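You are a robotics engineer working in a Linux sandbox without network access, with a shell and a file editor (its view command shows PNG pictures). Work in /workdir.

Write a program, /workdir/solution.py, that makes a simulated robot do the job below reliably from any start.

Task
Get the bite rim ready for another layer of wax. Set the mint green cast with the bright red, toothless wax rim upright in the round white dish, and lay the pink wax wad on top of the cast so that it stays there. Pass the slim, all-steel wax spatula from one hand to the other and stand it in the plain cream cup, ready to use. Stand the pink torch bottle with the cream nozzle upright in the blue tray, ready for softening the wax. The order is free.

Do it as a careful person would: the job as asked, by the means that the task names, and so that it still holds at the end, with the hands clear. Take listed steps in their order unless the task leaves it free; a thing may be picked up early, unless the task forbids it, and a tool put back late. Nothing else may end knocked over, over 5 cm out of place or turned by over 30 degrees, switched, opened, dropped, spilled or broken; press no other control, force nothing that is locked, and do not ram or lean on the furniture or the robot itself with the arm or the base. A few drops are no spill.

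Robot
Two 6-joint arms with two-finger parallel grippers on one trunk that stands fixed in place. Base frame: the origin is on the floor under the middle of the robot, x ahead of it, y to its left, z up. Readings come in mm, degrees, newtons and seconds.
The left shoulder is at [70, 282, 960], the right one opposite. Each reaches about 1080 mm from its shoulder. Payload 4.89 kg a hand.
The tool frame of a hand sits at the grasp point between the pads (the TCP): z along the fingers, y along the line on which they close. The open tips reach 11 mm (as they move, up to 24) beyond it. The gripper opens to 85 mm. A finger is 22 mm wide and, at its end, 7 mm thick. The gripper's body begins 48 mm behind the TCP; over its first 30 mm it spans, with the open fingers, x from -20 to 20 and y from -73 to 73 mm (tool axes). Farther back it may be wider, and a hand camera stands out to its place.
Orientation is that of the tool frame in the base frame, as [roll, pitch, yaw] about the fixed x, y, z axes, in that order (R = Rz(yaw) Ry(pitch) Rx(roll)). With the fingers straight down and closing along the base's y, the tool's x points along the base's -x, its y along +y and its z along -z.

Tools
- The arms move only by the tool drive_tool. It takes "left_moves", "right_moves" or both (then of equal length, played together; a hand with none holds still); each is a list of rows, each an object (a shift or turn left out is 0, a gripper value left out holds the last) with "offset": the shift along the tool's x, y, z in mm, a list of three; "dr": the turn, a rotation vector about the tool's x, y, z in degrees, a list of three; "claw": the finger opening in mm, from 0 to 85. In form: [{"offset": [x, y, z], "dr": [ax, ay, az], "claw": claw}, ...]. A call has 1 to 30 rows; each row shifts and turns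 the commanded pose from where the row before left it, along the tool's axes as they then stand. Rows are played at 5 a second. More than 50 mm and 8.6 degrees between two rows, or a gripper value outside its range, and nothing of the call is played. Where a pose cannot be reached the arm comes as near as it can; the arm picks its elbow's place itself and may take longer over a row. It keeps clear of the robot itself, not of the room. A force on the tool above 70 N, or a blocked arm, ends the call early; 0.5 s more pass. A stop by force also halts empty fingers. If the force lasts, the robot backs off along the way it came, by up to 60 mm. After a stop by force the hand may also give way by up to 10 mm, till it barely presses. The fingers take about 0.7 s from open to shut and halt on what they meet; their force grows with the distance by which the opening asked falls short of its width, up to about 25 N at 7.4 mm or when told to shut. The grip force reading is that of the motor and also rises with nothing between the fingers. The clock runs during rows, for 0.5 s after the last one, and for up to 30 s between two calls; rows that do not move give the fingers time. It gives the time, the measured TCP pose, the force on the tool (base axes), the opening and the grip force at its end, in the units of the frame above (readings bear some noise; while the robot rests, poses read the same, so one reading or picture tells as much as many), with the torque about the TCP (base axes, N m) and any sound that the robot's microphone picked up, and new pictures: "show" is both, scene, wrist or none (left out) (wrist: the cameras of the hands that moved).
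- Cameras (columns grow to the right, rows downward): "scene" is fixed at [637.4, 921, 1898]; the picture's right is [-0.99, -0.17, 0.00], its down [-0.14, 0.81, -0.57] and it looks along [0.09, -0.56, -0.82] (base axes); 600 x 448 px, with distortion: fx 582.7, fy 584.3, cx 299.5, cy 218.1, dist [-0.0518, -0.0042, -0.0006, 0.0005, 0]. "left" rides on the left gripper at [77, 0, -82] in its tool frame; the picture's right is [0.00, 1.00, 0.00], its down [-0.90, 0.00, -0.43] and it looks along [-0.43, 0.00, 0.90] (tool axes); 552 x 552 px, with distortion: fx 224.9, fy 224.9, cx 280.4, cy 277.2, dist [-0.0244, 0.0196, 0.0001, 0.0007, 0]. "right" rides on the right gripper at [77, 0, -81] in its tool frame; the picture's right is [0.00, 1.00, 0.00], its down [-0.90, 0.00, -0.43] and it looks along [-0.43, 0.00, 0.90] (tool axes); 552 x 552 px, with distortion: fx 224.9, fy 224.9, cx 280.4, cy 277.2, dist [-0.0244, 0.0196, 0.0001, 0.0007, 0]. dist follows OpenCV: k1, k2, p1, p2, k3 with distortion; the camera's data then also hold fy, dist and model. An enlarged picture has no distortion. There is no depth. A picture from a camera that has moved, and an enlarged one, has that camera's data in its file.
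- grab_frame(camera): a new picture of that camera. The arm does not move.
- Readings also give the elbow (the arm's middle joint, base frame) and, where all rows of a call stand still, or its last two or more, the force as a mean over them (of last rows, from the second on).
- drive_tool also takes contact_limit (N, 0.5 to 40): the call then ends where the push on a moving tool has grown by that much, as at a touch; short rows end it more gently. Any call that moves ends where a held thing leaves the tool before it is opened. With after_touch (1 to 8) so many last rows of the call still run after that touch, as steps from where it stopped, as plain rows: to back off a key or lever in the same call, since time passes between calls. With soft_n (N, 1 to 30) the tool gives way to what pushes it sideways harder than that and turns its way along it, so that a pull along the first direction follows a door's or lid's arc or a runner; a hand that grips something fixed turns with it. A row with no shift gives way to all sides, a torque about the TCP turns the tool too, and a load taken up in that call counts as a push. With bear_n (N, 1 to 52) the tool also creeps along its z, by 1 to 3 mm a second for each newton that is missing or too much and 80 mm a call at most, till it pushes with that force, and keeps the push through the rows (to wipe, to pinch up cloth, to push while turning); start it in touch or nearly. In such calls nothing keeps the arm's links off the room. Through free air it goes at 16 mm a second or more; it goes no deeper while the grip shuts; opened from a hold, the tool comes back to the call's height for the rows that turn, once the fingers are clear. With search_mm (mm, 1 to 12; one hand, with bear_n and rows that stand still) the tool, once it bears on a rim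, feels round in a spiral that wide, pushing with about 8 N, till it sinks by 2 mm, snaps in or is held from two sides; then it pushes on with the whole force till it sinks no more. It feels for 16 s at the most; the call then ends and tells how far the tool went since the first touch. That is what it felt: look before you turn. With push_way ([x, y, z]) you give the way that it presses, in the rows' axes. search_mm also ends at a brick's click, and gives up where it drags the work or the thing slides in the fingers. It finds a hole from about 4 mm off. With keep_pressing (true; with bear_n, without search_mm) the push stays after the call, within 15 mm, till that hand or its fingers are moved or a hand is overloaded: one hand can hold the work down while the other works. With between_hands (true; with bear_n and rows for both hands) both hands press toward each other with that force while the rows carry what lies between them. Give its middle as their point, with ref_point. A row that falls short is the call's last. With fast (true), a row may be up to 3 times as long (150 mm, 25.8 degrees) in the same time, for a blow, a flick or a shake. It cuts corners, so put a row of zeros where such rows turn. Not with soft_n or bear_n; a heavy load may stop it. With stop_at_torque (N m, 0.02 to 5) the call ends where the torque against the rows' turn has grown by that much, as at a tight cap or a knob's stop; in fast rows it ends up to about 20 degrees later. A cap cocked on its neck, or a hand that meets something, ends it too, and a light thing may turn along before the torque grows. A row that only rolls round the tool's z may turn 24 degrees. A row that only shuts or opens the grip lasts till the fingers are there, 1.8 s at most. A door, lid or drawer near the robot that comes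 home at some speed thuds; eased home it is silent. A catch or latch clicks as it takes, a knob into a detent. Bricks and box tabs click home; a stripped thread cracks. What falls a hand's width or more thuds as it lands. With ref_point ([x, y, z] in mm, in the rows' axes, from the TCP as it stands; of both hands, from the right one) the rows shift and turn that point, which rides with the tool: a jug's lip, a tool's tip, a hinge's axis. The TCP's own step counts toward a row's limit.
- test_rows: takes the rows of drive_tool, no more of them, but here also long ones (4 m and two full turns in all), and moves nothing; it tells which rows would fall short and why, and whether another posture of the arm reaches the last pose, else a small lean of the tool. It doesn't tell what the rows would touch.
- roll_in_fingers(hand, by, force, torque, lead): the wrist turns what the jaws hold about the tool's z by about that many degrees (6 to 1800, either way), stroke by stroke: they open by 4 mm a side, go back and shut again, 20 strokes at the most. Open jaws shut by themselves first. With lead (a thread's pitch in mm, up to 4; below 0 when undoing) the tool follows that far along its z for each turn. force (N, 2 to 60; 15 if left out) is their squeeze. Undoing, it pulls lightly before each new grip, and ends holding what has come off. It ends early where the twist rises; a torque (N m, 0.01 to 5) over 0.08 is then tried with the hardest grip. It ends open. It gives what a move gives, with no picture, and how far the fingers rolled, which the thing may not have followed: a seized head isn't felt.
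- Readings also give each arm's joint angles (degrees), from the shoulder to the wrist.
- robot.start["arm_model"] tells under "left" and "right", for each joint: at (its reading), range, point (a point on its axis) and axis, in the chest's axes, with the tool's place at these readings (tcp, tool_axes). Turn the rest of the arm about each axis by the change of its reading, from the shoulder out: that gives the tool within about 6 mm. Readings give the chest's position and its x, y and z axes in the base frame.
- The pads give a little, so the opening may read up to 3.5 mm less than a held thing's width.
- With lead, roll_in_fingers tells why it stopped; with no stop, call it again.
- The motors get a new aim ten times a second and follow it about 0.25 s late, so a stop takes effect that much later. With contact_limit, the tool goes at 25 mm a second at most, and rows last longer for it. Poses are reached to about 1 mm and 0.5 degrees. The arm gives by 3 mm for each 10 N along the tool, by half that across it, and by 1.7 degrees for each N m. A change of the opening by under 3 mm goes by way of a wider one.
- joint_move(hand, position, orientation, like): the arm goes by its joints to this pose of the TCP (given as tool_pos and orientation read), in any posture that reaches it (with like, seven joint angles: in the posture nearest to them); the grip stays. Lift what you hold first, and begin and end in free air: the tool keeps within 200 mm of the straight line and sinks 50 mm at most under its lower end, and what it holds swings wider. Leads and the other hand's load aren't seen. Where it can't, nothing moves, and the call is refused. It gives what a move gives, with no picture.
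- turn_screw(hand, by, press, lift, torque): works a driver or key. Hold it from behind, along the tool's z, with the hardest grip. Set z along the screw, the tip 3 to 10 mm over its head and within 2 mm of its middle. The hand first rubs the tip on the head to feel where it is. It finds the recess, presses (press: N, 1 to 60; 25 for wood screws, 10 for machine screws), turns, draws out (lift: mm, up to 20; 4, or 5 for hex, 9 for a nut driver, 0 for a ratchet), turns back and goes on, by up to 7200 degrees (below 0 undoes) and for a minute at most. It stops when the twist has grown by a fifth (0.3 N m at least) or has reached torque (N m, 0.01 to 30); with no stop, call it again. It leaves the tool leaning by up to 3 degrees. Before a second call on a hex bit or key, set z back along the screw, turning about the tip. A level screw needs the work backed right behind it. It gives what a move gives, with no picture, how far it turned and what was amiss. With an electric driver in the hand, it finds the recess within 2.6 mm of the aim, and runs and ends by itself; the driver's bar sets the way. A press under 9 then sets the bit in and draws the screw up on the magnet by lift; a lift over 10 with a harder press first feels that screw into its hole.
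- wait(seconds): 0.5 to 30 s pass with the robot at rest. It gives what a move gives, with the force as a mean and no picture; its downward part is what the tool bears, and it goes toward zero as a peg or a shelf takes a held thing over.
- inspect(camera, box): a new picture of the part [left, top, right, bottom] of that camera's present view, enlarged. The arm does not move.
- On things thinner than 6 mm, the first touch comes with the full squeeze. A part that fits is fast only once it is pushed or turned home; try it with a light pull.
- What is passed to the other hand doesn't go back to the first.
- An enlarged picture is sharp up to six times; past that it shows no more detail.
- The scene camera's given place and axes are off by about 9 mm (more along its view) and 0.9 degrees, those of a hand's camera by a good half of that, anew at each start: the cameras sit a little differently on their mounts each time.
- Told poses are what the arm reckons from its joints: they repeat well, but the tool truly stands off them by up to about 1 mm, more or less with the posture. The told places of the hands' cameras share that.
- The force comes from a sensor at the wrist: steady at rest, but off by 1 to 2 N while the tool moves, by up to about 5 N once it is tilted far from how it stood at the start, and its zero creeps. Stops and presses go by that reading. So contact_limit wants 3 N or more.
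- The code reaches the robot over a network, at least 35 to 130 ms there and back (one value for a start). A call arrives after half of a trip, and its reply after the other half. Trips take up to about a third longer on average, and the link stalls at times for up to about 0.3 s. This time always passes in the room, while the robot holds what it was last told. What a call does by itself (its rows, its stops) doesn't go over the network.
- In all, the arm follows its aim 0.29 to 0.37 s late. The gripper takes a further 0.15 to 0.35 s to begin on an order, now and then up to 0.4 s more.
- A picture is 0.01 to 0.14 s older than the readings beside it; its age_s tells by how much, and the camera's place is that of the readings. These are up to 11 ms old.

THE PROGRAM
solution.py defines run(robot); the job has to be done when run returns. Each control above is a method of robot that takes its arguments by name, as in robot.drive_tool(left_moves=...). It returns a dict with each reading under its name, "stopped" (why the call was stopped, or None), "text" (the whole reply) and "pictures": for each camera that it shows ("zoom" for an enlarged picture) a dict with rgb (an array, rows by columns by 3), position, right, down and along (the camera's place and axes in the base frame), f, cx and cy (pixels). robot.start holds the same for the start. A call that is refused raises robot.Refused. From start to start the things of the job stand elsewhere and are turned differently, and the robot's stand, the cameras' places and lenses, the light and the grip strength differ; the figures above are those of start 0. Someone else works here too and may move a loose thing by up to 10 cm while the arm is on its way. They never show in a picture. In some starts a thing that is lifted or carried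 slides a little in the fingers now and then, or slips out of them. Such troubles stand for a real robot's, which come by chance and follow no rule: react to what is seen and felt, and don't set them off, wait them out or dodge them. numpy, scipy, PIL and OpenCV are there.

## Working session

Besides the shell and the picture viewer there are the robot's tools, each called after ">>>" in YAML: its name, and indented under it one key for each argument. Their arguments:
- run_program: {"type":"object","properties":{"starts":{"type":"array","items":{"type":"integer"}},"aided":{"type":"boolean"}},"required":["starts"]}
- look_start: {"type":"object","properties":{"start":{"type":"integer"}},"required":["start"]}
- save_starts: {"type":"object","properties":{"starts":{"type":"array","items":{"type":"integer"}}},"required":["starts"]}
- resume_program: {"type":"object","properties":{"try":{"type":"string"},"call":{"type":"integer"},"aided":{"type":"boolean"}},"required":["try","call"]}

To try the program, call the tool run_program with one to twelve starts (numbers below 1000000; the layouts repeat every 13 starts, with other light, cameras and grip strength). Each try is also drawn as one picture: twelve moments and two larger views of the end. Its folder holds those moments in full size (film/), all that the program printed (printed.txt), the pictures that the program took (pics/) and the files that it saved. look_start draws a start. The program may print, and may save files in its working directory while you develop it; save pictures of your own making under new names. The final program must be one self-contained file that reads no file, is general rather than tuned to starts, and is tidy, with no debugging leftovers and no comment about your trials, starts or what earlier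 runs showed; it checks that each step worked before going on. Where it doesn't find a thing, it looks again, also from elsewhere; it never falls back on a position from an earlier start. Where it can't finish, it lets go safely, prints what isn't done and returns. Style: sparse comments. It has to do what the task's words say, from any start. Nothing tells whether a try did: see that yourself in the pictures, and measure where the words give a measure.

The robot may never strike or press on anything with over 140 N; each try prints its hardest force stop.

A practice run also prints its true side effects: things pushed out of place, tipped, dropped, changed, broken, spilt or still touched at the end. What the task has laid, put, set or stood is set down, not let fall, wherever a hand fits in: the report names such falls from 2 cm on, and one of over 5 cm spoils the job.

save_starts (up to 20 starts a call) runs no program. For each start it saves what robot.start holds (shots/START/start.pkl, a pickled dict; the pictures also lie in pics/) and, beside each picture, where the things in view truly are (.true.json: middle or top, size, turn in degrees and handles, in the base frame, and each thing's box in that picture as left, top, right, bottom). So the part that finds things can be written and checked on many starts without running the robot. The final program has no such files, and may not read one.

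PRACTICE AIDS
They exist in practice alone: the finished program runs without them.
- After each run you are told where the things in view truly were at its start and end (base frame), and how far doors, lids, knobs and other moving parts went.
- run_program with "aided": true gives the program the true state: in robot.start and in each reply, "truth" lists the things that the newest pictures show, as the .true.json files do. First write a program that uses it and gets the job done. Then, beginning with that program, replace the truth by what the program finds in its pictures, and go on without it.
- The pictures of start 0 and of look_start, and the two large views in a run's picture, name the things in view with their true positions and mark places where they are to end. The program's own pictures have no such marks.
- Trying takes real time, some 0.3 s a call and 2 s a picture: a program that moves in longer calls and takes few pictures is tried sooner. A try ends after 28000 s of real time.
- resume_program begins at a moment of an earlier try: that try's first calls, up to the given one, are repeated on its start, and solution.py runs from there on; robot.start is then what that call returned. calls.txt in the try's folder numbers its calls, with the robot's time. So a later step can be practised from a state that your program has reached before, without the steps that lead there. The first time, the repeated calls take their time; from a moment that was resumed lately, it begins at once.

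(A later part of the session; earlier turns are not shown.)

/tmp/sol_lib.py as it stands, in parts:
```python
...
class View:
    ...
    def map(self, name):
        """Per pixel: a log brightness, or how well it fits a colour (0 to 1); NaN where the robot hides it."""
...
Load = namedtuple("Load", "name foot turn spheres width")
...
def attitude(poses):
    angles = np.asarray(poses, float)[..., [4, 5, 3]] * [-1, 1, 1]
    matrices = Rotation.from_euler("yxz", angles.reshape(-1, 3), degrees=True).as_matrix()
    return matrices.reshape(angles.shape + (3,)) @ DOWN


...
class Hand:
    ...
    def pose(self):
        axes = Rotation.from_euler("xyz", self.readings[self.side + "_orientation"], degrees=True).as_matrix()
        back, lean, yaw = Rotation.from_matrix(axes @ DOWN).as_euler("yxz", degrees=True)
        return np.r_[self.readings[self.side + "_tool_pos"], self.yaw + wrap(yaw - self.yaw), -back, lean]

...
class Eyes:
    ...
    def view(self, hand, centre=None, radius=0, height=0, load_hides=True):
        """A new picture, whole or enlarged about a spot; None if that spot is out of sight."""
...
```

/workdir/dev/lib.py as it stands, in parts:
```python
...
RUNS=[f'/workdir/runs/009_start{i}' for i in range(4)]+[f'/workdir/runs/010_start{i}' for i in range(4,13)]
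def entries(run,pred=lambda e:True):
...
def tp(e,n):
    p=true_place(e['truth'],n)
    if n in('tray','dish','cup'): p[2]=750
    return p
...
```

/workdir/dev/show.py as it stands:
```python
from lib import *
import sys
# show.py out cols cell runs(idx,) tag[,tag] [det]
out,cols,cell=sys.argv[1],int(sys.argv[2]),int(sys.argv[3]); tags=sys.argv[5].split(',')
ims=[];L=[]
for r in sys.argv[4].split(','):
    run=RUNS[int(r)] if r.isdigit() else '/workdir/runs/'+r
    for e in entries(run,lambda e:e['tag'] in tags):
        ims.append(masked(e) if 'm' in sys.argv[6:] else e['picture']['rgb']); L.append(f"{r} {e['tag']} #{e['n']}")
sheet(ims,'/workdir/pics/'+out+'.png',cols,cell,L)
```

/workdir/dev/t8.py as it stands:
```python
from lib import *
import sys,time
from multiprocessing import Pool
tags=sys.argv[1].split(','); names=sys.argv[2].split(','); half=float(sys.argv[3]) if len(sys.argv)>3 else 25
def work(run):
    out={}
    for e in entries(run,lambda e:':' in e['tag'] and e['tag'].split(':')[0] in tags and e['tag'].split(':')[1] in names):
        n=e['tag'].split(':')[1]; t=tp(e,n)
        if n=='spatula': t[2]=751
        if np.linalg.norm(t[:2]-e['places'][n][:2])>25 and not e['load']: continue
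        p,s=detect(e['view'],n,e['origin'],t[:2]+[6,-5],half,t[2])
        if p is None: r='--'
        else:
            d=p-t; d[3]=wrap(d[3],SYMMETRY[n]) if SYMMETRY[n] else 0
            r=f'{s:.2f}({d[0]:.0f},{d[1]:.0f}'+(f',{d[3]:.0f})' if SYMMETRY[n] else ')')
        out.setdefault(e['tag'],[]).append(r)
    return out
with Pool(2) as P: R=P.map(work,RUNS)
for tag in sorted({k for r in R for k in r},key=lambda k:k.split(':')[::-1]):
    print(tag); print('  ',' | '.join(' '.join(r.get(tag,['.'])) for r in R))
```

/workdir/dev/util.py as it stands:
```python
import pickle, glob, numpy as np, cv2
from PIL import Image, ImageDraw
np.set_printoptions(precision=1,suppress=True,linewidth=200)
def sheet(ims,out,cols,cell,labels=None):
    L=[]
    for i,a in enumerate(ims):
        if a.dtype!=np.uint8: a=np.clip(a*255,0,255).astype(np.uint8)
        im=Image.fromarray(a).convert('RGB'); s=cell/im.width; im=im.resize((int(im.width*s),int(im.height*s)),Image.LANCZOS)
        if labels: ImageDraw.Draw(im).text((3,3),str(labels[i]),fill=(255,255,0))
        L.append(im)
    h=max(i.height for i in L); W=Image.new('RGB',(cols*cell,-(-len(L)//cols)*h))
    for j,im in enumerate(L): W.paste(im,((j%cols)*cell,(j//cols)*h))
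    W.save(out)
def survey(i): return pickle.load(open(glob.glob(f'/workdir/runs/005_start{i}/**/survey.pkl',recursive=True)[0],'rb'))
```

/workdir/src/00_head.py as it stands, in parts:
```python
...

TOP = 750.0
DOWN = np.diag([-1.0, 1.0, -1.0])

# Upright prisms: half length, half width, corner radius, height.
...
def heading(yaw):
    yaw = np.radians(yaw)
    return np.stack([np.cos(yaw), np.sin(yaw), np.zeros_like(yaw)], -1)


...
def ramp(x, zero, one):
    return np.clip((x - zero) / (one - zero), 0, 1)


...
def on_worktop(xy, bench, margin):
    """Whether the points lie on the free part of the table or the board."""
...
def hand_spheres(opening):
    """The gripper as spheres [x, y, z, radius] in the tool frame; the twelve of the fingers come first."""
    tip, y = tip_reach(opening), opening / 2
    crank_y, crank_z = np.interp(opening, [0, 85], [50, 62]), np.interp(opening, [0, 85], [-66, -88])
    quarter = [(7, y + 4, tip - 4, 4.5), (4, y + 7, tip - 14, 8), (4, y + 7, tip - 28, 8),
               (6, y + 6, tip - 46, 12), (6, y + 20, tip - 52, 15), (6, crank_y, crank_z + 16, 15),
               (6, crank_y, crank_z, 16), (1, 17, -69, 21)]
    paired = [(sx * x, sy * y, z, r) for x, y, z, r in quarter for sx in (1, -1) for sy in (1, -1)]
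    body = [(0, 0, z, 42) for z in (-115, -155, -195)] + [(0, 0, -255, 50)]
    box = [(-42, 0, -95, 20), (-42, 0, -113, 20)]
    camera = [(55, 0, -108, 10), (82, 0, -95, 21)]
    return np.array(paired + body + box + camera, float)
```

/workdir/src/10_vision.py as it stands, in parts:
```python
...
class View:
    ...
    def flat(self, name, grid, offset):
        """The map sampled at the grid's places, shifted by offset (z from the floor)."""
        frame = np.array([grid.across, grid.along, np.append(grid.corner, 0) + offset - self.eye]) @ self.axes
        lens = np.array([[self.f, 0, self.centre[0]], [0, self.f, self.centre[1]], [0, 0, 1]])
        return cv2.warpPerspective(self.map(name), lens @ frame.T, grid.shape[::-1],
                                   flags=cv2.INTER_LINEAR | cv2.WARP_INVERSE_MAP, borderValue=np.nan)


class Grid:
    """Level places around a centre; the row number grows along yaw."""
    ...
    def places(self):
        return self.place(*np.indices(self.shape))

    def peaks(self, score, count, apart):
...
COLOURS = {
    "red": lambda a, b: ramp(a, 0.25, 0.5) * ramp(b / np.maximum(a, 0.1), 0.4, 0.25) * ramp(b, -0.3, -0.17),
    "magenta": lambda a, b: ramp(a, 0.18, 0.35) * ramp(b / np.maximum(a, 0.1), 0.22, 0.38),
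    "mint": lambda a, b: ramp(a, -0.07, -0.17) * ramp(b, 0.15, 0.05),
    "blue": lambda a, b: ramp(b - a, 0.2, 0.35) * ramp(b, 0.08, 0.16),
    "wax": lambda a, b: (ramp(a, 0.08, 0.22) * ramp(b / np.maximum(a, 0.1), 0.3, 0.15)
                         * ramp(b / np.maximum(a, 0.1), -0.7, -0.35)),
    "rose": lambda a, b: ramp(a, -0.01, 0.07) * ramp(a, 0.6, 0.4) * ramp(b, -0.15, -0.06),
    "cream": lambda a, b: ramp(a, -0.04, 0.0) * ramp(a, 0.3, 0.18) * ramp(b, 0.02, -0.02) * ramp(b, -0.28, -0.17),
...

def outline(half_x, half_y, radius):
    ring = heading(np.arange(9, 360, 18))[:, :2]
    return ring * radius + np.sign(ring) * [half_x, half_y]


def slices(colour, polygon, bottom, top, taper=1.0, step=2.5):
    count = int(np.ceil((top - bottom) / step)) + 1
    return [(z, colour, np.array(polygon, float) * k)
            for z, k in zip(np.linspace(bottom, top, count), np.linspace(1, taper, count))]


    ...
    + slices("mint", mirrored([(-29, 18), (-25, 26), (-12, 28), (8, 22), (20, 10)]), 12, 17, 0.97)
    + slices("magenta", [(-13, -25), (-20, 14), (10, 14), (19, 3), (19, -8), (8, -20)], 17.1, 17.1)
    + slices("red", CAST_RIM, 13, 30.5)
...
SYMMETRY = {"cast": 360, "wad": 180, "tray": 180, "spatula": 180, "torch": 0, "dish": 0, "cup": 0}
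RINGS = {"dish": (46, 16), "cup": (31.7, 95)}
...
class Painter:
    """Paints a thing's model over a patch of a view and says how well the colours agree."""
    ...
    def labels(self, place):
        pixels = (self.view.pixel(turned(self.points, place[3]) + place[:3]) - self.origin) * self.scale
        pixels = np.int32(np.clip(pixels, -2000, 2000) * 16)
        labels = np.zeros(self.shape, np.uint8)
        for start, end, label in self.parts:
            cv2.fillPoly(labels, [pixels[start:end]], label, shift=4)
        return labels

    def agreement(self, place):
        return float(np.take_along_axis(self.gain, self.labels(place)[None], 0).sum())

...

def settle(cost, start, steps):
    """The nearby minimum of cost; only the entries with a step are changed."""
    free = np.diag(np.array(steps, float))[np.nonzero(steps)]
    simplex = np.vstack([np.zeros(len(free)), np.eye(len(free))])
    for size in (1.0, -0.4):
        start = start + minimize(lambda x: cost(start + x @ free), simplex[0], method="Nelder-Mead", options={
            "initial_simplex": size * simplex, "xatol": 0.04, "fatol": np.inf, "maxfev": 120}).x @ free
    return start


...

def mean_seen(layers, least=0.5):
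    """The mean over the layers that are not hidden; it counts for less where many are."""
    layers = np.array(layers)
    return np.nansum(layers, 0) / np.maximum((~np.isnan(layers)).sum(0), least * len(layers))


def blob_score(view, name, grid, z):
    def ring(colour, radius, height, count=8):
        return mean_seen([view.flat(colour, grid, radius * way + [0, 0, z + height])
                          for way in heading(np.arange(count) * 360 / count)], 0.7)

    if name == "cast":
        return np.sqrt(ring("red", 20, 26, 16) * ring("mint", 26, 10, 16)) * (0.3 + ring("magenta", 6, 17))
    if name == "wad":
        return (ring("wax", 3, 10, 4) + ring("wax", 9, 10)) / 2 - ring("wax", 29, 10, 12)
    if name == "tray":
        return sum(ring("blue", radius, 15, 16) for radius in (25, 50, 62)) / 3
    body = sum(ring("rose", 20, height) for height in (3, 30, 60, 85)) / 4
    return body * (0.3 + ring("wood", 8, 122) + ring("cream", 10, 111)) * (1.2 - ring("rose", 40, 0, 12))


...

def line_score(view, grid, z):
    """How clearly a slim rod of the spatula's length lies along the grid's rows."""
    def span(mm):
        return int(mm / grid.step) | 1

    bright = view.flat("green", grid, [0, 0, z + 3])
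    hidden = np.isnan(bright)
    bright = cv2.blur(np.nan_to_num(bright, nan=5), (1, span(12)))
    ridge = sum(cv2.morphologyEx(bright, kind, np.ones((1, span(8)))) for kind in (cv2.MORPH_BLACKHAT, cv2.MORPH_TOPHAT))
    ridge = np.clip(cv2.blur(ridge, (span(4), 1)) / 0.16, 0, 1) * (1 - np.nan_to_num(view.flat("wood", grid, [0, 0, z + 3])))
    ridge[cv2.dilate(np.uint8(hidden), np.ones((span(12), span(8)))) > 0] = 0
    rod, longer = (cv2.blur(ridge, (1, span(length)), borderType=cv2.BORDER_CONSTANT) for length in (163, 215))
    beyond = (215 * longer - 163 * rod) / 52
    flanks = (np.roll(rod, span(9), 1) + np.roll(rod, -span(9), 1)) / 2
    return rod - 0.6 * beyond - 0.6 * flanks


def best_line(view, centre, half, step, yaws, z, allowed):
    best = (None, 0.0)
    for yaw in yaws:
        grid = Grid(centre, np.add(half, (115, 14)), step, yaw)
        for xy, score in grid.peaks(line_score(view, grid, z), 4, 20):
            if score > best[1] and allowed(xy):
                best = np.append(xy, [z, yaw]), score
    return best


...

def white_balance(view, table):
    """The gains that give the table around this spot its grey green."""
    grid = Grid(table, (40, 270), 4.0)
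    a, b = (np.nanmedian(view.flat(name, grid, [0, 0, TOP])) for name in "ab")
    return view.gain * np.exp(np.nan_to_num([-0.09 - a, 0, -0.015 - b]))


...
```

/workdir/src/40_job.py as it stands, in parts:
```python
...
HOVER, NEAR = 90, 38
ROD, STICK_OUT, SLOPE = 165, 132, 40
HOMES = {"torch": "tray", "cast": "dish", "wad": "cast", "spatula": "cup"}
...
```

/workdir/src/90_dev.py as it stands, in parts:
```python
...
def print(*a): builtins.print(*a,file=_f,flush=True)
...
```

```bash
cd /workdir; python3 - <<'E'
p='src/10_vision.py'; s=open(p).read()
def sub(a,b):
    global s
    assert s.count(a)==1,(s.count(a),a)
    s=s.replace(a,b)
def between(a,b,new):
    global s
    i=s.index(a); j=s.index(b,i); s=s[:i]+new+s[j:]
between('    "rose": lambda','def outline','''    "rose": lambda a, b: ramp(a, 0.0, 0.06) * ramp(a, 0.5, 0.35) * ramp(b, -0.07, -0.02),
    "cream": lambda a, b: ramp(a, -0.04, 0.0) * ramp(a, 0.22, 0.14) * ramp(b, 0.02, -0.02) * ramp(b, -0.25, -0.16),
    "white": lambda a, b: ramp(np.abs(a + 0.01), 0.05, 0.03) * ramp(np.abs(b - 0.025), 0.07, 0.045),
    "wood": lambda a, b: ramp(b, -0.12, -0.22) * ramp(a, -0.02, 0.06),
    "table": lambda a, b: ramp(np.abs(a + 0.1), 0.07, 0.045) * ramp(np.abs(b + 0.02), 0.1, 0.06),
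}


''')
between('def settle','def mean_seen','''def settle(cost, start, moves, rounds=(1.0, -0.4), tries=120):
    """The nearby minimum of cost, from start along the given moves."""
    moves = np.array(moves, float)
    simplex = np.vstack([np.zeros(len(moves)), np.eye(len(moves))])
    for size in rounds:
        start = start + minimize(lambda x: cost(start + x @ moves), simplex[0], method="Nelder-Mead", options={
            "initial_simplex": size * simplex, "xatol": 0.04, "fatol": np.inf, "maxfev": tries}).x @ moves
    return start


def fit_model(view, name, place):
    painter = Painter(view, name, place)
    moves = np.array([[4, 0, 0, 0], [0, 4, 0, 0], [0, 0, 0, 10]][:3 if SYMMETRY[name] else 2])
    starts = [settle(painter.misfit, np.append(place[:3], yaw), moves, [1.8], 30)
              for yaw in range(0, SYMMETRY[name] or 1, 45)]
    place = settle(painter.misfit, min(starts, key=painter.misfit), moves)
    return place, painter.score(place)


''')
sub('''    def agreement(self, place):
        return float(np.take''','''    def misfit(self, place):
        return -float(np.take''')
between('def blob_score','def line_score','''def on_circle(view, colour, grid, radius, z, count=8):
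    """How much of a level circle about each of the grid's places shows the colour."""
    return mean_seen([view.flat(colour, grid, radius * way + [0, 0, z])
                      for way in heading(np.arange(count) * 360 / count)], 0.6)


def blob_score(view, name, grid, z):
    def ring(colour, radius, height, count=8):
        return on_circle(view, colour, grid, radius, z + height, count)

    if name == "cast":
        return np.sqrt(ring("red", 20, 26, 16) * ring("mint", 26, 10, 16)) * (0.6 + 2 * ring("magenta", 6, 17))
    if name == "wad":
        return (ring("wax", 3, 10, 4) + ring("wax", 9, 10)) / 2 - ring("wax", 29, 10, 12)
    if name == "tray":
        return sum(ring("blue", radius, 15, 16) for radius in (25, 50, 62)) / 3 * (1 - ring("blue", 110, 15, 16))
    body = sum(ring("rose", 20, height) for height in (3, 30, 60, 85)) / 4
    return body * (0.3 + ring("wood", 8, 122) + ring("cream", 10, 111)) * (1.2 - ring("rose", 40, 0, 12)) / 2


def ring_score(view, name, grid, z):
    """How clearly a bright rim of the thing's radius shows at the thing's height, around the thing's colour."""
    radius, height = RINGS[name]
    layers = []
    for way in heading(np.arange(0, 360, 9)):
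        inner, rim, outer = (view.flat("pale", grid, (radius + d) * way + [0, 0, z + height]) for d in (-3.5, 0, 3))
        layer = np.clip((rim - outer) / 0.15, -0.5, 1) + 0.1 * np.clip(rim - outer, 0, 1)
        layers.append(layer if name == "dish" else (layer + np.clip((rim - inner) / 0.1, -0.5, 1)) / 2)
    if name == "dish":
        return (mean_seen(layers, 0.45) * ramp(on_circle(view, "white", grid, radius - 6, z + height, 20), 0.1, 0.6)
                * ramp(on_circle(view, "white", grid, radius + 16, z + height / 2, 20), 0.9, 0.4))
    wall = sum(on_circle(view, "cream", grid, 0.7 * radius, z + share * height) for share in (0.25, 0.6, 1)) / 3
    return mean_seen(layers, 0.7) * ramp(wall, 0.2, 0.7)


def fit_ring(view, name, place):
    for half, step in ((6, 1.0), (1.5, 0.25)):
        grid = Grid(place, half, step)
        score = ndimage.gaussian_filter(ring_score(view, name, grid, place[2]), 0.5 / step)
        place = np.append(grid.place(*np.unravel_index(score.argmax(), score.shape)), [place[2], 0])
    return place, float(score.max())


''')
between('def best_line','def white_balance','''def lines(view, centre, half, step, yaws, z):
    found = []
    for yaw in yaws:
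        grid = Grid(centre, np.add(half, (115, 14)), step, yaw)
        found += [(np.append(xy, [z, yaw]), score) for xy, score in grid.peaks(line_score(view, grid, z), 4, 20)]
    return sorted(found, key=lambda pair: -pair[1])


def fit_rod(view, name, place):
    """The spatula's line first, then its ends: along it the edges all run lengthwise."""
    found = lines(view, place, (15, 4), 0.5, place[3] + np.arange(-2.5, 2.6, 0.5), place[2])
    if not found:
        return place, 0.0
    place, score = found[0]
    grid = Grid(place, (130, 4.5), 0.5, place[3])
    along, across = np.abs(np.gradient(cv2.GaussianBlur(view.flat("green", grid, [0, 0, place[2] + 3]), (0, 0), 0.8)))
    grain = np.nan_to_num(ramp(np.convolve((across - along).mean(1), np.ones(5) / 5, "same"), 0, 0.015) - 0.5)
    covered = np.convolve(grain, np.ones(int(ROD / grid.step)), "same")
    return np.append(grid.place(covered.argmax(), grid.shape[1] // 2), place[2:]), score


def candidates(view, name, bench, centre, half, z=TOP):
    """Up to three rough places for the thing within half of centre, with rough scores, the best first."""
    def allowed(xy):
        margin = 2 if name in ("spatula", "wad") else 12
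        return on_worktop(xy, bench, margin) & (np.abs(xy[..., :2] - centre[:2]) <= half).all(-1)

    if name == "spatula":
        found = []
        for place, score in lines(view, centre, 1.4 * half, 1.5, np.arange(0, 180, 2.0), z):
            if len(found) < 3 and all(np.linalg.norm((place - other)[:2]) > 45 for other, _ in found) and allowed(place):
                found.append((place, score))
        return found
    grid = Grid(centre, half, 2.0 if name in RINGS else 3.0)
    score = (ring_score if name in RINGS else blob_score)(view, name, grid, z)
    return [(np.append(xy, [z, 0]), value) for xy, value in grid.peaks(np.where(allowed(grid.places()), score, 0), 3, 30)]


def detect(view, name, bench, centre, half, z=TOP):
    """The best place for the thing within half of centre, and its score."""
    rough = candidates(view, name, bench, centre, half, z)
    fit = fit_rod if name == "spatula" else fit_ring if name in RINGS else fit_model
    fits = [fit(view, name, place) for place, score in rough if score > 0.6 * rough[0][1]]
    return max(fits, key=lambda pair: pair[1], default=(None, 0.0))


def filled(view, cup):
    """The share of the cup's mouth that shows sharp edges; an empty cup is smooth inside."""
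    grid = Grid(cup, 28, 0.5)
    bright = cv2.GaussianBlur(view.flat("green", grid, [0, 0, cup[2] + RINGS["cup"][1]]), (0, 0), 1)
    mouth = np.linalg.norm(grid.places() - cup[:2], axis=-1) < 25
    return float((np.hypot(*np.gradient(bright))[mouth] > 0.035).mean())


''')
open(p,'w').write(s)
p='src/00_head.py'; s=open(p).read()
sub('TOP = 750.0\n','TOP = 750.0\nROD = 165\n')
sub('''[x, y, z, radius] in the tool frame; the twelve of the fingers come first."""''','''[x, y, z, radius] in the tool frame."""''')
open(p,'w').write(s)
p='src/40_job.py'; s=open(p).read()
sub('ROD, STICK_OUT, SLOPE = 165, 132, 40','STICK_OUT, SLOPE = 132, 40')
open(p,'w').write(s)
E
cd dev; time python3 t8.py own,other,end dish,cast,torch,cup,tray,wad 2>&1 | cut -c1-900
```

```text
end:cast
   0.51(1,-2,-2) 0.58(0,1,3) | 0.58(1,-0,3) 0.70(1,1,5) | 0.53(2,-4,3) 0.70(2,0,3) | 0.63(2,3,-1) 0.71(1,3,1) | 0.58(0,-7,3) 0.66(0,-1,1) | 0.67(-2,-2,-0) 0.62(0,-3,-2) | 0.65(3,-1,-2) 0.63(1,0,-2) | 0.24(-3,-2,-5) 0.62(-1,1,-1) | 0.61(-0,-0,2) 0.69(2,1,-3) | 0.69(1,-1,3) 0.61(-0,-1,-1) | 0.55(3,-1,2) 0.51(-1,-0,4) | 0.69(-0,-3,-1) 0.62(-0,-2,-2) | 0.70(0,-1,-2) 0.59(-0,2,3)
other:cast
   0.85(-2,0,2) 0.85(-1,0,2) 0.71(2,-4,-2) | 0.81(1,1,5) 0.81(1,1,5) 0.79(2,-0,2) | 0.81(1,-1,4) 0.81(1,-1,4) 0.82(1,-2,2) | 0.87(1,2,-4) 0.86(1,2,-4) 0.86(0,1,-0) | 0.81(1,-4,3) 0.82(1,-5,3) 0.75(0,-8,4) | 0.83(1,-0,1) 0.83(1,-0,1) 0.81(1,1,-1) | 0.84(1,2,1) 0.84(1,1,1) 0.85(3,-1,-2) | 0.71(-3,-1,-2) 0.72(-3,-2,-3) 0.31(-1,-4,-3) | 0.85(2,2,-5) 0.84(2,2,-5) 0.81(2,2,-1) | 0.83(-0,1,-2) 0.83(-0,1,-2) 0.74(-1,1,2) | 0.85(-2,-2,-2) 0.84(-1,-1,-4) 0.79(4,-1,3) | 0.87(2,0,-0) 0.87(1,1,1) 0.86(-0,-3,-1) | 0.84(1,2,2) 0.84(1,2,2) 0.78(2,-2,0)
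own:cast
   0.90(1,0,1) 0.90(1,-0,-0) 0.83(1,1,-1) | 0.89(1,1,0) 0.90(1,2,1) 0.81(2,-1,0) | 0.90(1,-2,-1) 0.89(1,-2,-0) 0.89(2,-3,0) | 0.89(-0,1,-1) 0.88(-0,1,-1) 0.87(0,1,-0) | 0.82(1,-2,3) 0.80(1,-1,5) 0.89(2,-1,-1) | 0.87(-2,-1,-2) 0.89(-2,-1,-0) 0.91(-2,-2,0) | 0.86(1,-1,0) 0.86(1,-2,-0) 0.90(-0,-3,1) | 0.85(-2,-0,2) 0.82(-2,-0,2) 0.90(-2,-1,1) | 0.89(-2,-0,-1) 0.90(-2,-0,-1) 0.88(0,0,-1) | 0.87(-3,1,0) 0.88(-2,1,-1) 0.81(-3,-0,0) | 0.87(-1,1,1) 0.86(-1,1,0) 0.88(-1,-1,-1) | 0.87(0,-3,1) 0.88(-0,-3,0) 0.89(-1,-2,0) | 0.89(1,1,1) 0.89(1,1,-0) 0.86(-1,1,-1)
other:cup
   0.91(-2,1) | 0.88(-1,4) | 0.88(1,2) | -- | 0.95(2,2) | 0.84(1,1) | 0.90(1,3) | 0.92(0,4) | 0.76(3,5) | 0.92(0,2) | 0.89(-1,-1) | 0.89(2,2) | 0.84(3,4)
own:cup
   0.99(-0,-2) | 1.01(-0,2) | 1.00(0,-2) | 1.00(-2,1) | 1.01(-1,-2) | 1.01(-2,0) | 1.02(2,1) | 1.03(-2,-0) | 1.02(-2,-0) | 1.02(-1,2) | 0.96(1,-0) | 1.01(1,-1) | 1.01(2,-1)
other:dish
   1.01(-2,-2) | 1.05(-1,1) | 1.06(-1,0) | 0.97(-1,1) | 0.85(-3,-2) | 1.03(-0,0) | 1.02(-0,1) | 0.75(-1,-1) | 0.87(2,2) | 1.07(0,-1) | 0.97(-1,-2) | 0.98(0,-1) | 0.97(0,-0)
own:dish
   1.08(0,-2) | 1.09(0,2) | 1.09(0,-2) | 1.08(-2,0) | 0.75(-1,0) | 1.08(-2,0) | 1.07(2,0) | 0.97(-1,1) | 0.99(-2,-0) | 1.08(-1,2) | 1.03(1,0) | 1.08(1,-2) | 1.08(1,-1)
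end:torch
   0.91(0,-2) -- | 0.93(1,1) 0.00(1,7) | 0.92(1,-3) 0.00(3,8) | 0.79(-2,2) 0.93(0,3) | 0.95(-1,-2) 0.96(1,6) | 0.94(-2,0) 0.93(6,17) | 0.89(2,1) 0.93(1,2) | 0.90(-1,0) 0.92(-0,4) | 0.94(-2,1) 0.97(5,13) | 0.84(2,1) 0.88(1,1) | 0.91(1,1) 0.89(2,7) | 0.94(2,-3) 0.83(2,2) | 0.91(2,-2) 0.91(2,3)
other:torch
   0.83(0,-1) 0.81(-0,-1) | 0.86(0,1) 0.85(0,1) | 0.85(-0,0) 0.84(0,1) | 0.86(-0,1) 0.87(-0,1) | 0.98(-2,-5) 0.98(-2,-5) | 0.86(0,-1) 0.85(1,0) | 0.86(-0,0) 0.87(0,0) | 0.98(0,-2) 0.98(0,-3) | 0.85(0,0) 0.84(-0,-0) | 0.98(3,-6) 0.99(3,-7) | 0.78(-0,-2) 0.78(-0,-2) | 0.97(1,-2) 0.97(1,-3) | 0.98(1,-5) 0.98(2,-4)
own:torch
   0.85(2,-3) 0.78(1,-2) | 0.90(3,0) 0.82(1,1) | 0.88(3,-4) 0.82(0,-2) | 0.83(1,-1) 0.79(-1,-0) | 0.79(3,1) 0.76(-5,-3) | 0.88(1,-1) 0.80(-3,0) | 0.95(4,-3) 0.79(3,-2) | 0.77(3,3) 0.75(-7,-3) | 0.88(1,-2) 0.80(-1,-0) | 0.80(4,2) 0.77(3,1) | 0.88(5,-2) 0.77(4,-1) | 0.82(2,1) 0.78(2,0) | 0.80(3,1) 0.77(1,0)
other:tray
   -- | 0.00(15,-29,88) | 0.00(2,6,-1) | 0.96(1,4,-2) | 0.99(-1,-2,-1) | 0.95(2,3,-1) | 0.97(1,5,-1) | 0.98(0,-3,-1) | 0.97(4,6,-0) | 0.98(2,0,-1) | 0.92(-2,2,-1) | 0.98(1,-3,-0) | 0.91(2,-2,-1)
own:tray
   0.98(-0,-2,-0) | 0.98(0,1,-0) | 0.98(0,-3,-0) | 0.98(-2,0,0) | 0.99(-1,-0,0) | 0.99(-3,1,-0) | 0.99(6,-4,-1) | 0.98(-2,-0,1) | 0.99(-3,-0,-0) | 0.98(1,-2,3) | 0.99(2,-1,1) | 0.97(-0,0,-0) | 0.82(0,5,5) 0.93(0,-2,-0)
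end:wad
   0.69(20,-11,52) 0.45(8,-2,-39) | 0.59(-7,-8,-52) 0.69(-11,-20,64) | 0.58(-10,-13,-44) 0.68(-13,-20,68) | 0.71(-2,-18,33) 0.55(-6,-15,34) | 0.69(-10,-16,-74) 0.75(-8,-21,52) | 0.60(-18,16,47) 0.62(-5,16,25) | 0.62(-8,15,14) 0.67(-8,16,2) | 0.65(-22,-2,-48) 0.64(-3,18,8) | 0.56(-3,-14,-37) 0.59(-3,-21,59) | 0.65(-4,21,64) 0.59(7,12,15) | 0.83(13,20,48) 0.66(10,14,54) | 0.55(-9,21,31) 0.65(-7,16,20) | 0.63(17,-4,-3) 0.60(12,0,-66)
other:wad
   0.93(-0,-4,4) 0.92(-0,-4,4) | 0.96(1,1,-2) 0.95(1,1,-1) | 0.91(1,0,5) 0.90(1,0,6) | 0.90(-1,0,7) 0.92(1,1,7) 0.93(0,1,7) 0.92(1,1,6) | 0.90(-2,-2,-5) 0.90(-0,-0,-4) 0.93(-2,-2,1) 0.94(-2,-2,3) | 0.92(-1,-3,-4) 0.91(-1,-3,-4) | 0.93(3,3,1) 0.93(3,4,3) | 0.92(-1,-2,-7) 0.95(-0,0,-5) 0.94(-0,-2,-4) 0.94(0,-1,-4) | 0.95(0,1,-2) 0.94(-0,0,-2) | 0.90(3,-0,12) 0.92(3,-2,0) | 0.76(6,-2,-13) 0.90(6,-1,17) | 0.94(1,-1,-1) 0.93(1,-0,-5) | 0.96(1,-1,2) 0.92(0,-1,-2) 0.96(1,-1,-1) 0.96(1,-1,6)
own:wad
   0.81(-1,0,2) 0.89(-1,-0,2) | 0.90(1,0,-2) 0.90(1,-0,-1) | 0.91(2,-2,-5) 0.91(1,-2,-2) | 0.93(-1,1,0) 0.88(-0,1,5) 0.93(-1,1,-1) 0.92(-1,1,-2) | 0.90(0,-0,-5) 0.92(-2,-2,-0) 0.92(0,-1,-3) 0.93(1,-1,-1) | 0.93(-2,-0,-2) 0.92(-2,-1,-6) | 0.91(0,-0,-4) 0.90(1,-0,-5) | 0.91(-1,-0,-2) 0.93(-0,-2,-4) 0.91(-0,-0,-2) 0.91(0,-0,-2) | 0.93(-1,1,-1) 0.92(-2,0,0) | 0.88(1,-0,-3) 0.87(0,-0,-3) | 0.79(1,-1,0) 0.88(-0,-1,-1) | 0.87(1,-0,-4) 0.92(0,-0,-2) | 0.92(1,-1,-1) 0.95(1,-1,-4) 0.91(1,-1,-4) 0.92(1,-2,-4)
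real	0m15.912s
user	0m27.915s
sys	0m1.281s
```

```bash
cd /workdir/dev; cat > t13.py <<'E'
from lib import *
from multiprocessing import Pool
def work(run):
    out={}
    for e in entries(run,lambda e:e['tag'] in('own:wad','other:wad','own:cast','other:cast','released:wad','released:cast','cal')):
        v=e['view']
        for n in (('wad','cast') if e['tag']=='cal' else [e['tag'].split(':')[1]]):
            try: t=tp(e,n)
            except KeyError: continue
            P=Painter(v,n,t)
            if min(P.shape)<30: continue
            lab=P.labels(t); shrink=np.array([[P.scale,0,-P.scale*P.origin[0]],[0,P.scale,-P.scale*P.origin[1]]])
            a,b,g=(cv2.warpAffine(v.map(k),shrink,P.shape[::-1],borderValue=np.nan) for k in('a','b','green'))
            for i,c in enumerate(P.colours):
                m=cv2.erode(np.uint8(lab==i+1),np.ones((7,7)))>0; m&=~np.isnan(a)
                if m.sum()>40: out.setdefault(c,[]).append(np.r_[np.percentile(a[m],[15,50,85]),np.percentile(b[m],[15,50,85]),np.exp(np.median(g[m]))])
    return out
with Pool(2) as P: R=P.map(work,RUNS)
for k in sorted({k for r in R for k in r}):
    A=np.array(sum([r.get(k,[]) for r in R],[])); print(k,len(A))
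    for j,nm in enumerate(['a15','a50','a85','b15','b50','b85','g']): print('   ',nm,' '.join('%.2f'%x for x in np.percentile(A[:,j],[0,3,10,50,90,97,100])))
E
python3 t13.py 2>/dev/null; python3 show.py a 7 215 0,1,2,3,4,5,6,7,8,9,10,11,12 released:wad,released:torch
```

```text
magenta 119
    a15 -0.29 -0.25 0.21 0.60 0.64 0.65 0.72
    a50 -0.27 0.53 0.59 0.64 0.67 0.70 0.92
    a85 -0.26 0.60 0.63 0.66 0.71 0.83 0.98
    b15 -0.09 -0.05 0.00 0.34 0.39 0.40 0.41
    b50 -0.08 0.00 0.33 0.39 0.41 0.42 0.43
    b85 -0.05 0.32 0.37 0.41 0.42 0.43 0.44
    g 30.06 42.13 46.32 86.74 114.35 124.68 209.22
mint 167
    a15 -0.32 -0.31 -0.30 -0.28 -0.24 -0.23 0.13
    a50 -0.30 -0.29 -0.28 -0.26 -0.18 0.05 0.93
    a85 -0.28 -0.27 -0.26 -0.21 0.16 0.75 0.99
    b15 -0.12 -0.09 -0.09 -0.06 -0.04 -0.03 -0.01
    b50 -0.08 -0.08 -0.07 -0.05 -0.03 0.01 0.07
    b85 -0.07 -0.07 -0.06 -0.03 0.05 0.11 0.34
    g 56.39 81.92 102.23 147.41 201.07 218.69 250.48
red 169
    a15 -0.27 -0.23 0.15 0.80 0.89 0.91 0.92
    a50 -0.26 0.12 0.71 0.90 0.95 0.96 0.97
    a85 -0.22 0.72 0.90 0.96 1.00 1.03 1.06
    b15 -0.39 -0.11 -0.09 -0.06 -0.04 -0.04 -0.03
    b50 -0.21 -0.08 -0.07 -0.04 -0.02 -0.01 0.09
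    b85 -0.07 -0.05 -0.04 -0.02 0.07 0.29 0.40
    g 34.08 44.96 48.67 71.26 110.34 151.47 212.15
wax 111
    a15 -0.08 0.03 0.20 0.38 0.43 0.45 0.46
    a50 -0.05 0.34 0.40 0.44 0.47 0.48 0.50
    a85 0.09 0.43 0.44 0.46 0.49 0.52 0.56
    b15 -0.40 -0.09 -0.06 -0.03 -0.01 -0.01 -0.01
    b50 -0.07 -0.05 -0.03 -0.01 -0.00 -0.00 0.00
    b85 -0.05 -0.03 -0.02 -0.00 0.01 0.01 0.01
    g 26.61 51.14 75.36 107.88 147.31 158.03 165.50
```

View /workdir/pics/a.png

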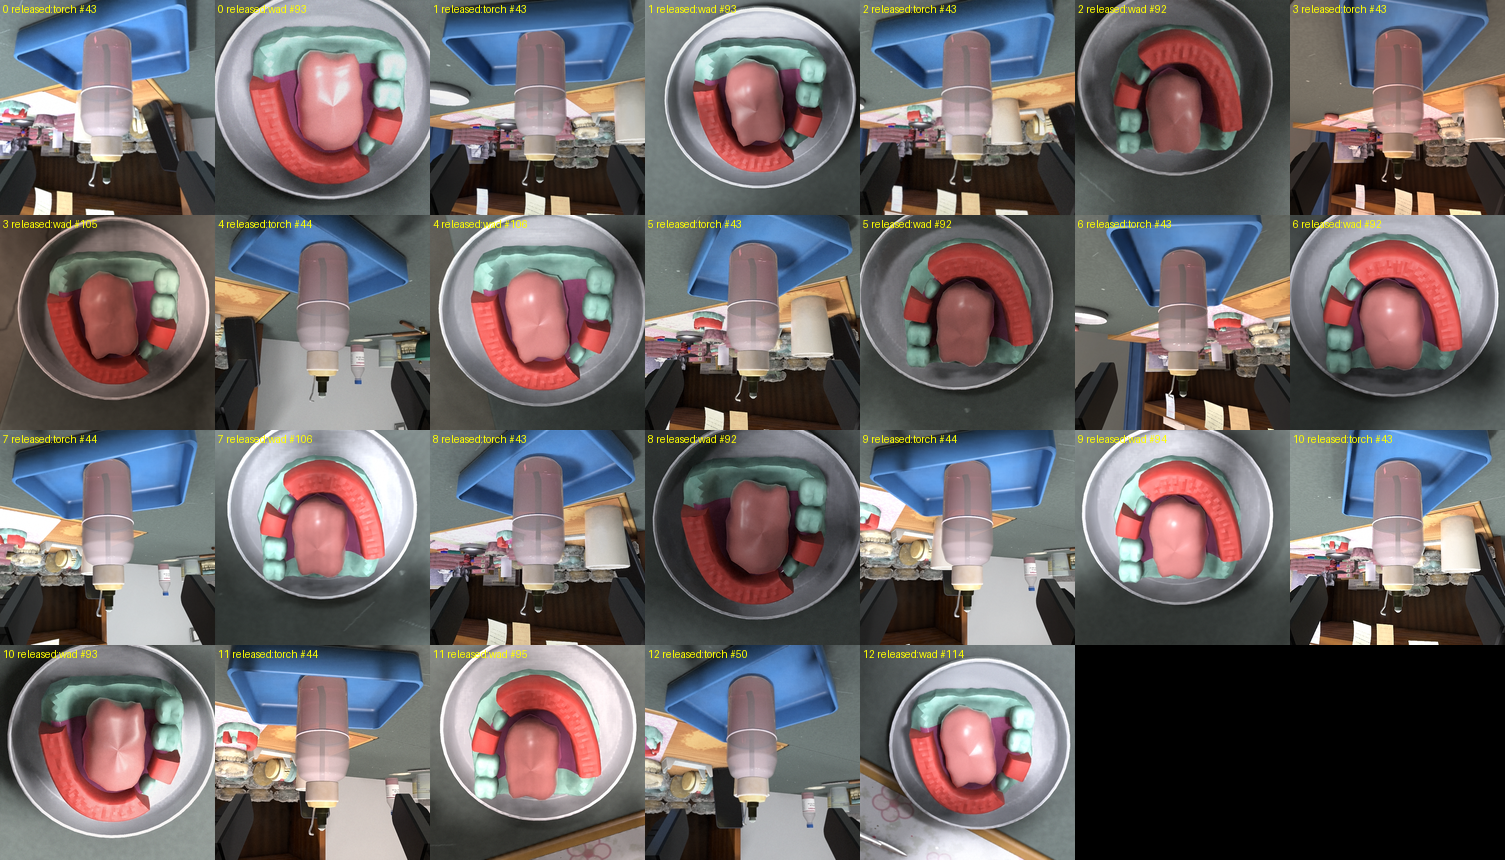

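```bash
cd /workdir; cat > dev/ed.py <<'E'
class Ed:
    def __init__(s,p): s.p='/workdir/src/'+p; s.s=open(s.p).read()
    def sub(s,a,b):
        assert s.s.count(a)==1,(s.s.count(a),a); s.s=s.s.replace(a,b); s.save()
    def between(s,a,b,new):
        i=s.s.index(a); j=s.s.index(b,i) if b else len(s.s); s.s=s.s[:i]+new+s.s[j:]; s.save()
    def save(s): open(s.p,'w').write(s.s)
E
cd dev; python3 - <<'E'
from ed import Ed
e=Ed('10_vision.py')
e.between('    "red": lambda','    "rose": lambda','''    "red": lambda a, b: ramp(a, 0.3, 0.6) * ramp(b / np.maximum(a, 0.1), 0.4, 0.25) * ramp(b, -0.3, -0.17),
    "magenta": lambda a, b: ramp(a, 0.18, 0.35) * ramp(b / np.maximum(a, 0.1), 0.22, 0.38),
    "wax": lambda a, b: ramp(a, 0.12, 0.26) * ramp(a, 0.68, 0.56) * ramp(np.abs(b + 0.01), 0.12, 0.06),
    "palate": lambda a, b: np.maximum(COLOURS["magenta"](a, b), COLOURS["wax"](a, b)),
    "mint": lambda a, b: ramp(a, -0.11, -0.19) * ramp(b, 0.12, 0.04),
    "blue": lambda a, b: ramp(b - a, 0.2, 0.35) * ramp(b, 0.08, 0.16),
''')
e.sub('slices("magenta"','slices("palate"')
e.sub('ring("magenta", 6, 17)','ring("palate", 6, 17)')
E
python3 t8.py own,end,released cast,wad,torch 2>&1 | cut -c1-700 | grep -A1 -E '^(end:cast|end:wad|released|own:wad)'
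cat > t14.py <<'E'
from lib import *
from multiprocessing import Pool
def work(run):
    out={}
    for e in entries(run,lambda e:e['tag'].split(':')[0] in('lifted','carried') or e['tag'] in('own:cup','other:cup','released:spatula','end:spatula')):
        v=e['view']; n=e['tag'].split(':')[1]
        if n=='cup' or e['tag'] in('released:spatula','end:spatula'):
            out.setdefault(e['tag']+' '+e['side'],[]).append('%.3f'%filled(v,tp(e,'cup'))); continue
        if n=='spatula': continue
        L=Load(*e['load']); pose=e['pose']; t=tp(e,n)
        p=np.r_[pose[:3]+attitude(pose)@L.foot,pose[3]+L.turn]
        P=Painter(v,n,p); u=heading(pose[3])
        q1=settle(P.misfit,p,[[0,0,-6,0]])
        q2=settle(P.misfit,p,[[0,0,-6,0],np.r_[4*u,0]])
        out.setdefault(e['tag'],[]).append('z%.0f u%.0f [%.0f %.2f|%.0f,%.0f %.2f]'%(t[2]-p[2],(t-p)[:3]@u,q1[2]-t[2],P.score(q1),q2[2]-t[2],(q2-t)[:3]@u,P.score(q2)))
    return out
with Pool(2) as P: R=P.map(work,RUNS)
for tag in sorted({k for r in R for k in r},key=lambda k:k.split(':')[::-1]):
    print(tag); print('  ',' | '.join(' '.join(r.get(tag,['.'])) for r in R))
E
python3 t14.py
```

```text
end:cast
   0.64(2,-3,-4) 0.79(-0,2,1) | 0.77(1,-1,1) 0.79(1,1,2) | 0.73(2,-4,-0) 0.83(1,-0,1) | 0.80(2,2,-1) 0.84(1,2,-1) | 0.71(0,-9,3) 0.82(0,-1,-1) | 0.82(-2,-2,0) 0.71(0,-2,-2) | 0.83(3,-1,-2) 0.81(1,-0,-1) | 0.22(-3,-1,-2) 0.82(-1,0,-3) | 0.79(1,-1,3) 0.76(2,1,-3) | 0.77(0,-1,4) 0.77(0,-1,1) | 0.61(3,0,1) 0.62(-1,1,-1) | 0.82(1,-4,-4) 0.80(-0,-1,-1) | 0.78(1,-2,-1) 0.80(-0,2,2)
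--
released:cast
   0.84(1,0,1) | 0.89(1,1,-0) | 0.88(2,-2,1) | 0.86(-0,1,0) | 0.87(1,-1,0) | 0.89(-2,-1,0) | 0.88(1,-1,-1) | 0.86(-2,0,1) | 0.88(-1,0,-1) | 0.86(-3,2,-1) | 0.79(-2,0,-1) | 0.88(0,-3,-1) | 0.89(1,1,0)
--
released:torch
   0.90(2,-4) | 0.82(4,0) | 0.89(5,-5) | 0.87(1,-1) | 0.94(3,2) | 0.86(1,-2) | 0.81(4,-2) | 0.94(4,3) | 0.90(1,-2) | 0.89(6,2) | 0.88(4,-1) | 0.89(5,2) | 0.93(3,-0)
end:wad
   0.58(8,-18,13) 0.79(1,5,20) | 0.73(1,-4,10) 0.56(3,12,-8) | 0.69(4,-6,14) 0.63(5,11,-7) | 0.82(1,-6,-5) 0.57(0,12,-8) | 0.80(-2,-9,-1) 0.67(-0,2,3) | 0.71(-0,-3,-3) 0.61(7,16,25) | 0.63(3,-5,14) 0.66(1,6,14) | 0.30(-14,-25,-50) 0.71(2,7,19) | 0.83(1,-3,3) 0.67(-1,9,42) | 0.60(5,-14,-8) 0.63(5,6,-12) | 0.58(21,1,54) 0.61(4,10,-7) | 0.62(4,-8,-11) 0.59(2,6,39) | 0.60(5,-9,22) 0.82(3,3,8)
own:wad
   0.77(-0,0,-0) 0.86(-1,-0,-2) | 0.88(1,-0,-3) 0.89(2,-0,-4) | 0.90(2,-2,-5) 0.89(1,-2,-1) | 0.92(-1,1,-4) 0.86(-0,0,0) 0.92(-1,1,-2) 0.91(-1,1,-3) | 0.87(0,-1,-2) 0.91(-2,-2,-5) 0.91(0,-1,-3) 0.92(0,-1,-2) | 0.92(-2,-1,-2) 0.91(-2,-0,-3) | 0.90(1,-0,-1) 0.89(-0,0,-3) | 0.90(-1,-0,-2) 0.92(0,-2,-6) 0.90(-0,-0,-2) 0.91(-0,-0,-2) | 0.92(-1,0,-1) 0.92(-2,1,0) | 0.82(2,0,-2) 0.81(2,0,-0) | 0.75(1,-0,-2) 0.86(1,-1,-1) | 0.83(0,-0,-1) 0.91(1,-0,-4) | 0.91(1,-2,-3) 0.93(1,-1,1) 0.90(1,-1,-5) 0.91(1,-2,-4)
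released:wad
   0.72(0,1,2) | 0.86(-1,-2,-6) | 0.86(1,0,-5) | 0.89(-1,-2,-0) | 0.88(-2,-2,-2) | 0.89(-1,-1,-3) | 0.90(2,-1,-5) | 0.89(1,-0,-0) | 0.89(-1,0,1) | 0.84(0,-2,-5) | 0.78(-1,-0,6) | 0.86(1,-1,-4) | 0.82(2,0,-6)
carried:cast
   z-2 u0 [1 0.87|1,0 0.87] | z-1 u-0 [3 0.85|6,-2 0.84] | z-2 u-1 [2 0.85|1,2 0.86] | z-1 u0 [1 0.87|5,-3 0.86] | z-0 u-0 [-0 0.87|1,-2 0.87] | z-0 u0 [-2 0.82|-0,-2 0.82] | z-1 u-0 [0 0.80|-2,1 0.82] | z-3 u2 [2 0.82|1,-1 0.83] | z-1 u-1 [-1 0.87|1,-2 0.87] | z-1 u0 [-0 0.80|-0,0 0.80] | z-1 u1 [-1 0.86|-1,0 0.87] | z-2 u1 [3 0.74|-3,4 0.78] | z0 u-0 [0 0.87|1,1 0.88]
lifted:cast
   z-2 u0 [-0 0.87|1,-1 0.87] | z-1 u-0 [1 0.83|2,-0 0.83] | z-1 u-1 [1 0.84|-1,2 0.87] | z-1 u0 [1 0.85|3,-2 0.85] | z-1 u-0 [0 0.80|0,1 0.80] | z-0 u-0 [-2 0.82|-0,-2 0.82] | z-1 u0 [1 0.78|-1,1 0.81] | z-3 u2 [2 0.82|0,-0 0.83] | z0 u-0 [-1 0.87|0,-2 0.87] | z-0 u-0 [-2 0.80|0,-1 0.80] | z-2 u-0 [0 0.86|-1,2 0.87] | z-2 u1 [3 0.73|-2,3 0.76] | z0 u-0 [0 0.87|1,1 0.88]
own:cup left
   0.004 | 0.034 | 0.007 | 0.016 | 0.001 | 0.013 | 0.032 | 0.005 | 0.011 | 0.012 | 0.038 | 0.011 | 0.031
other:cup right
   0.003 | 0.059 | 0.048 | 0.000 | 0.026 | 0.034 | 0.053 | 0.060 | 0.056 | 0.016 | 0.000 | 0.035 | 0.071
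end:spatula left
   0.037 | 0.053 | 0.028 | 0.068 | 0.029 | 0.078 | 0.050 | 0.041 | 0.113 | 0.038 | 0.066 | 0.032 | 0.049
released:spatula left
   0.226 | 0.187 | 0.242 | 0.174 | 0.178 | 0.133 | 0.216 | 0.178 | 0.163 | 0.224 | 0.187 | 0.220 | 0.196
end:spatula right
   0.022 | 0.031 | 0.053 | 0.000 | 0.056 | 0.050 | 0.059 | 0.049 | 0.055 | 0.035 | 0.019 | 0.052 | 0.088
carried:torch
   z-2 u-0 [9 0.65|9,-7 0.66] | z-0 u-0 [5 0.71|6,-3 0.72] | z0 u0 [5 0.70|5,-0 0.70] | z-1 u-0 [4 0.73|4,-2 0.74] | z-0 u0 [5 0.77|4,-3 0.77] | z0 u-1 [4 0.71|7,-5 0.72] | z-1 u1 [10 0.67|10,-5 0.68] | z-1 u-0 [6 0.77|6,-3 0.79] | z0 u-0 [7 0.73|6,-5 0.74] | z0 u-1 [7 0.71|7,-4 0.72] | z-1 u-0 [6 0.71|6,1 0.72] | z-2 u-1 [4 0.75|4,-1 0.75] | z-21 u-1 [4 0.86|3,-1 0.85] z-20 u-1 [3 0.86|2,-0 0.86]
lifted:torch
   z0 u0 [9 0.66|6,-6 0.69] | z0 u1 [4 0.77|4,-6 0.78] | z1 u-0 [4 0.68|4,0 0.68] | z-0 u-1 [4 0.75|6,-6 0.77] | z1 u-0 [6 0.70|5,-3 0.73] | z-0 u-0 [6 0.72|4,-4 0.73] | z-0 u2 [9 0.69|8,-4 0.71] | z0 u0 [6 0.72|6,-4 0.74] | z1 u1 [6 0.71|5,-5 0.74] | z-0 u-0 [8 0.62|6,-6 0.67] | z-0 u0 [3 0.70|5,-2 0.70] | z-0 u-0 [5 0.73|5,-4 0.74] | z-20 u0 [3 0.80|4,-3 0.81]
carried:wad
   z-0 u-1 [-3 0.86|-4,2 0.88] | z-1 u0 [-1 0.89|-5,4 0.93] | z0 u1 [-2 0.85|-5,2 0.88] | z-0 u1 [-1 0.90|-5,3 0.94] | z-0 u-0 [1 0.92|-3,3 0.96] | z-1 u-0 [-2 0.93|-4,2 0.95] | z-0 u-1 [-0 0.91|-6,6 0.96] | z1 u-1 [-1 0.93|-4,4 0.96] | z0 u-0 [-4 0.90|-4,1 0.91] | z-1 u-1 [-3 0.92|-5,3 0.95] | z0 u-0 [-2 0.92|-3,1 0.94] | z-1 u-0 [0 0.91|-3,3 0.94] | z1 u-1 [-2 0.88|-5,3 0.90]
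lifted:wad
   z-0 u-1 [-3 0.89|-5,3 0.91] | z-1 u0 [0 0.92|-1,2 0.94] | z0 u1 [-2 0.81|-7,3 0.85] | z-1 u0 [-1 0.89|-5,3 0.91] | z-0 u-0 [1 0.94|-4,4 0.97] | z0 u-1 [-2 0.93|-5,4 0.95] | z0 u-1 [-0 0.90|-6,5 0.94] | z0 u-1 [-1 0.94|-4,4 0.97] | z-0 u-1 [-3 0.91|-5,2 0.92] | z-0 u-1 [-3 0.86|-12,10 0.95] | z0 u-0 [-2 0.84|-7,4 0.88] | z-0 u-1 [-1 0.88|-3,3 0.90] | z0 u-1 [-1 0.93|-5,4 0.97]
```

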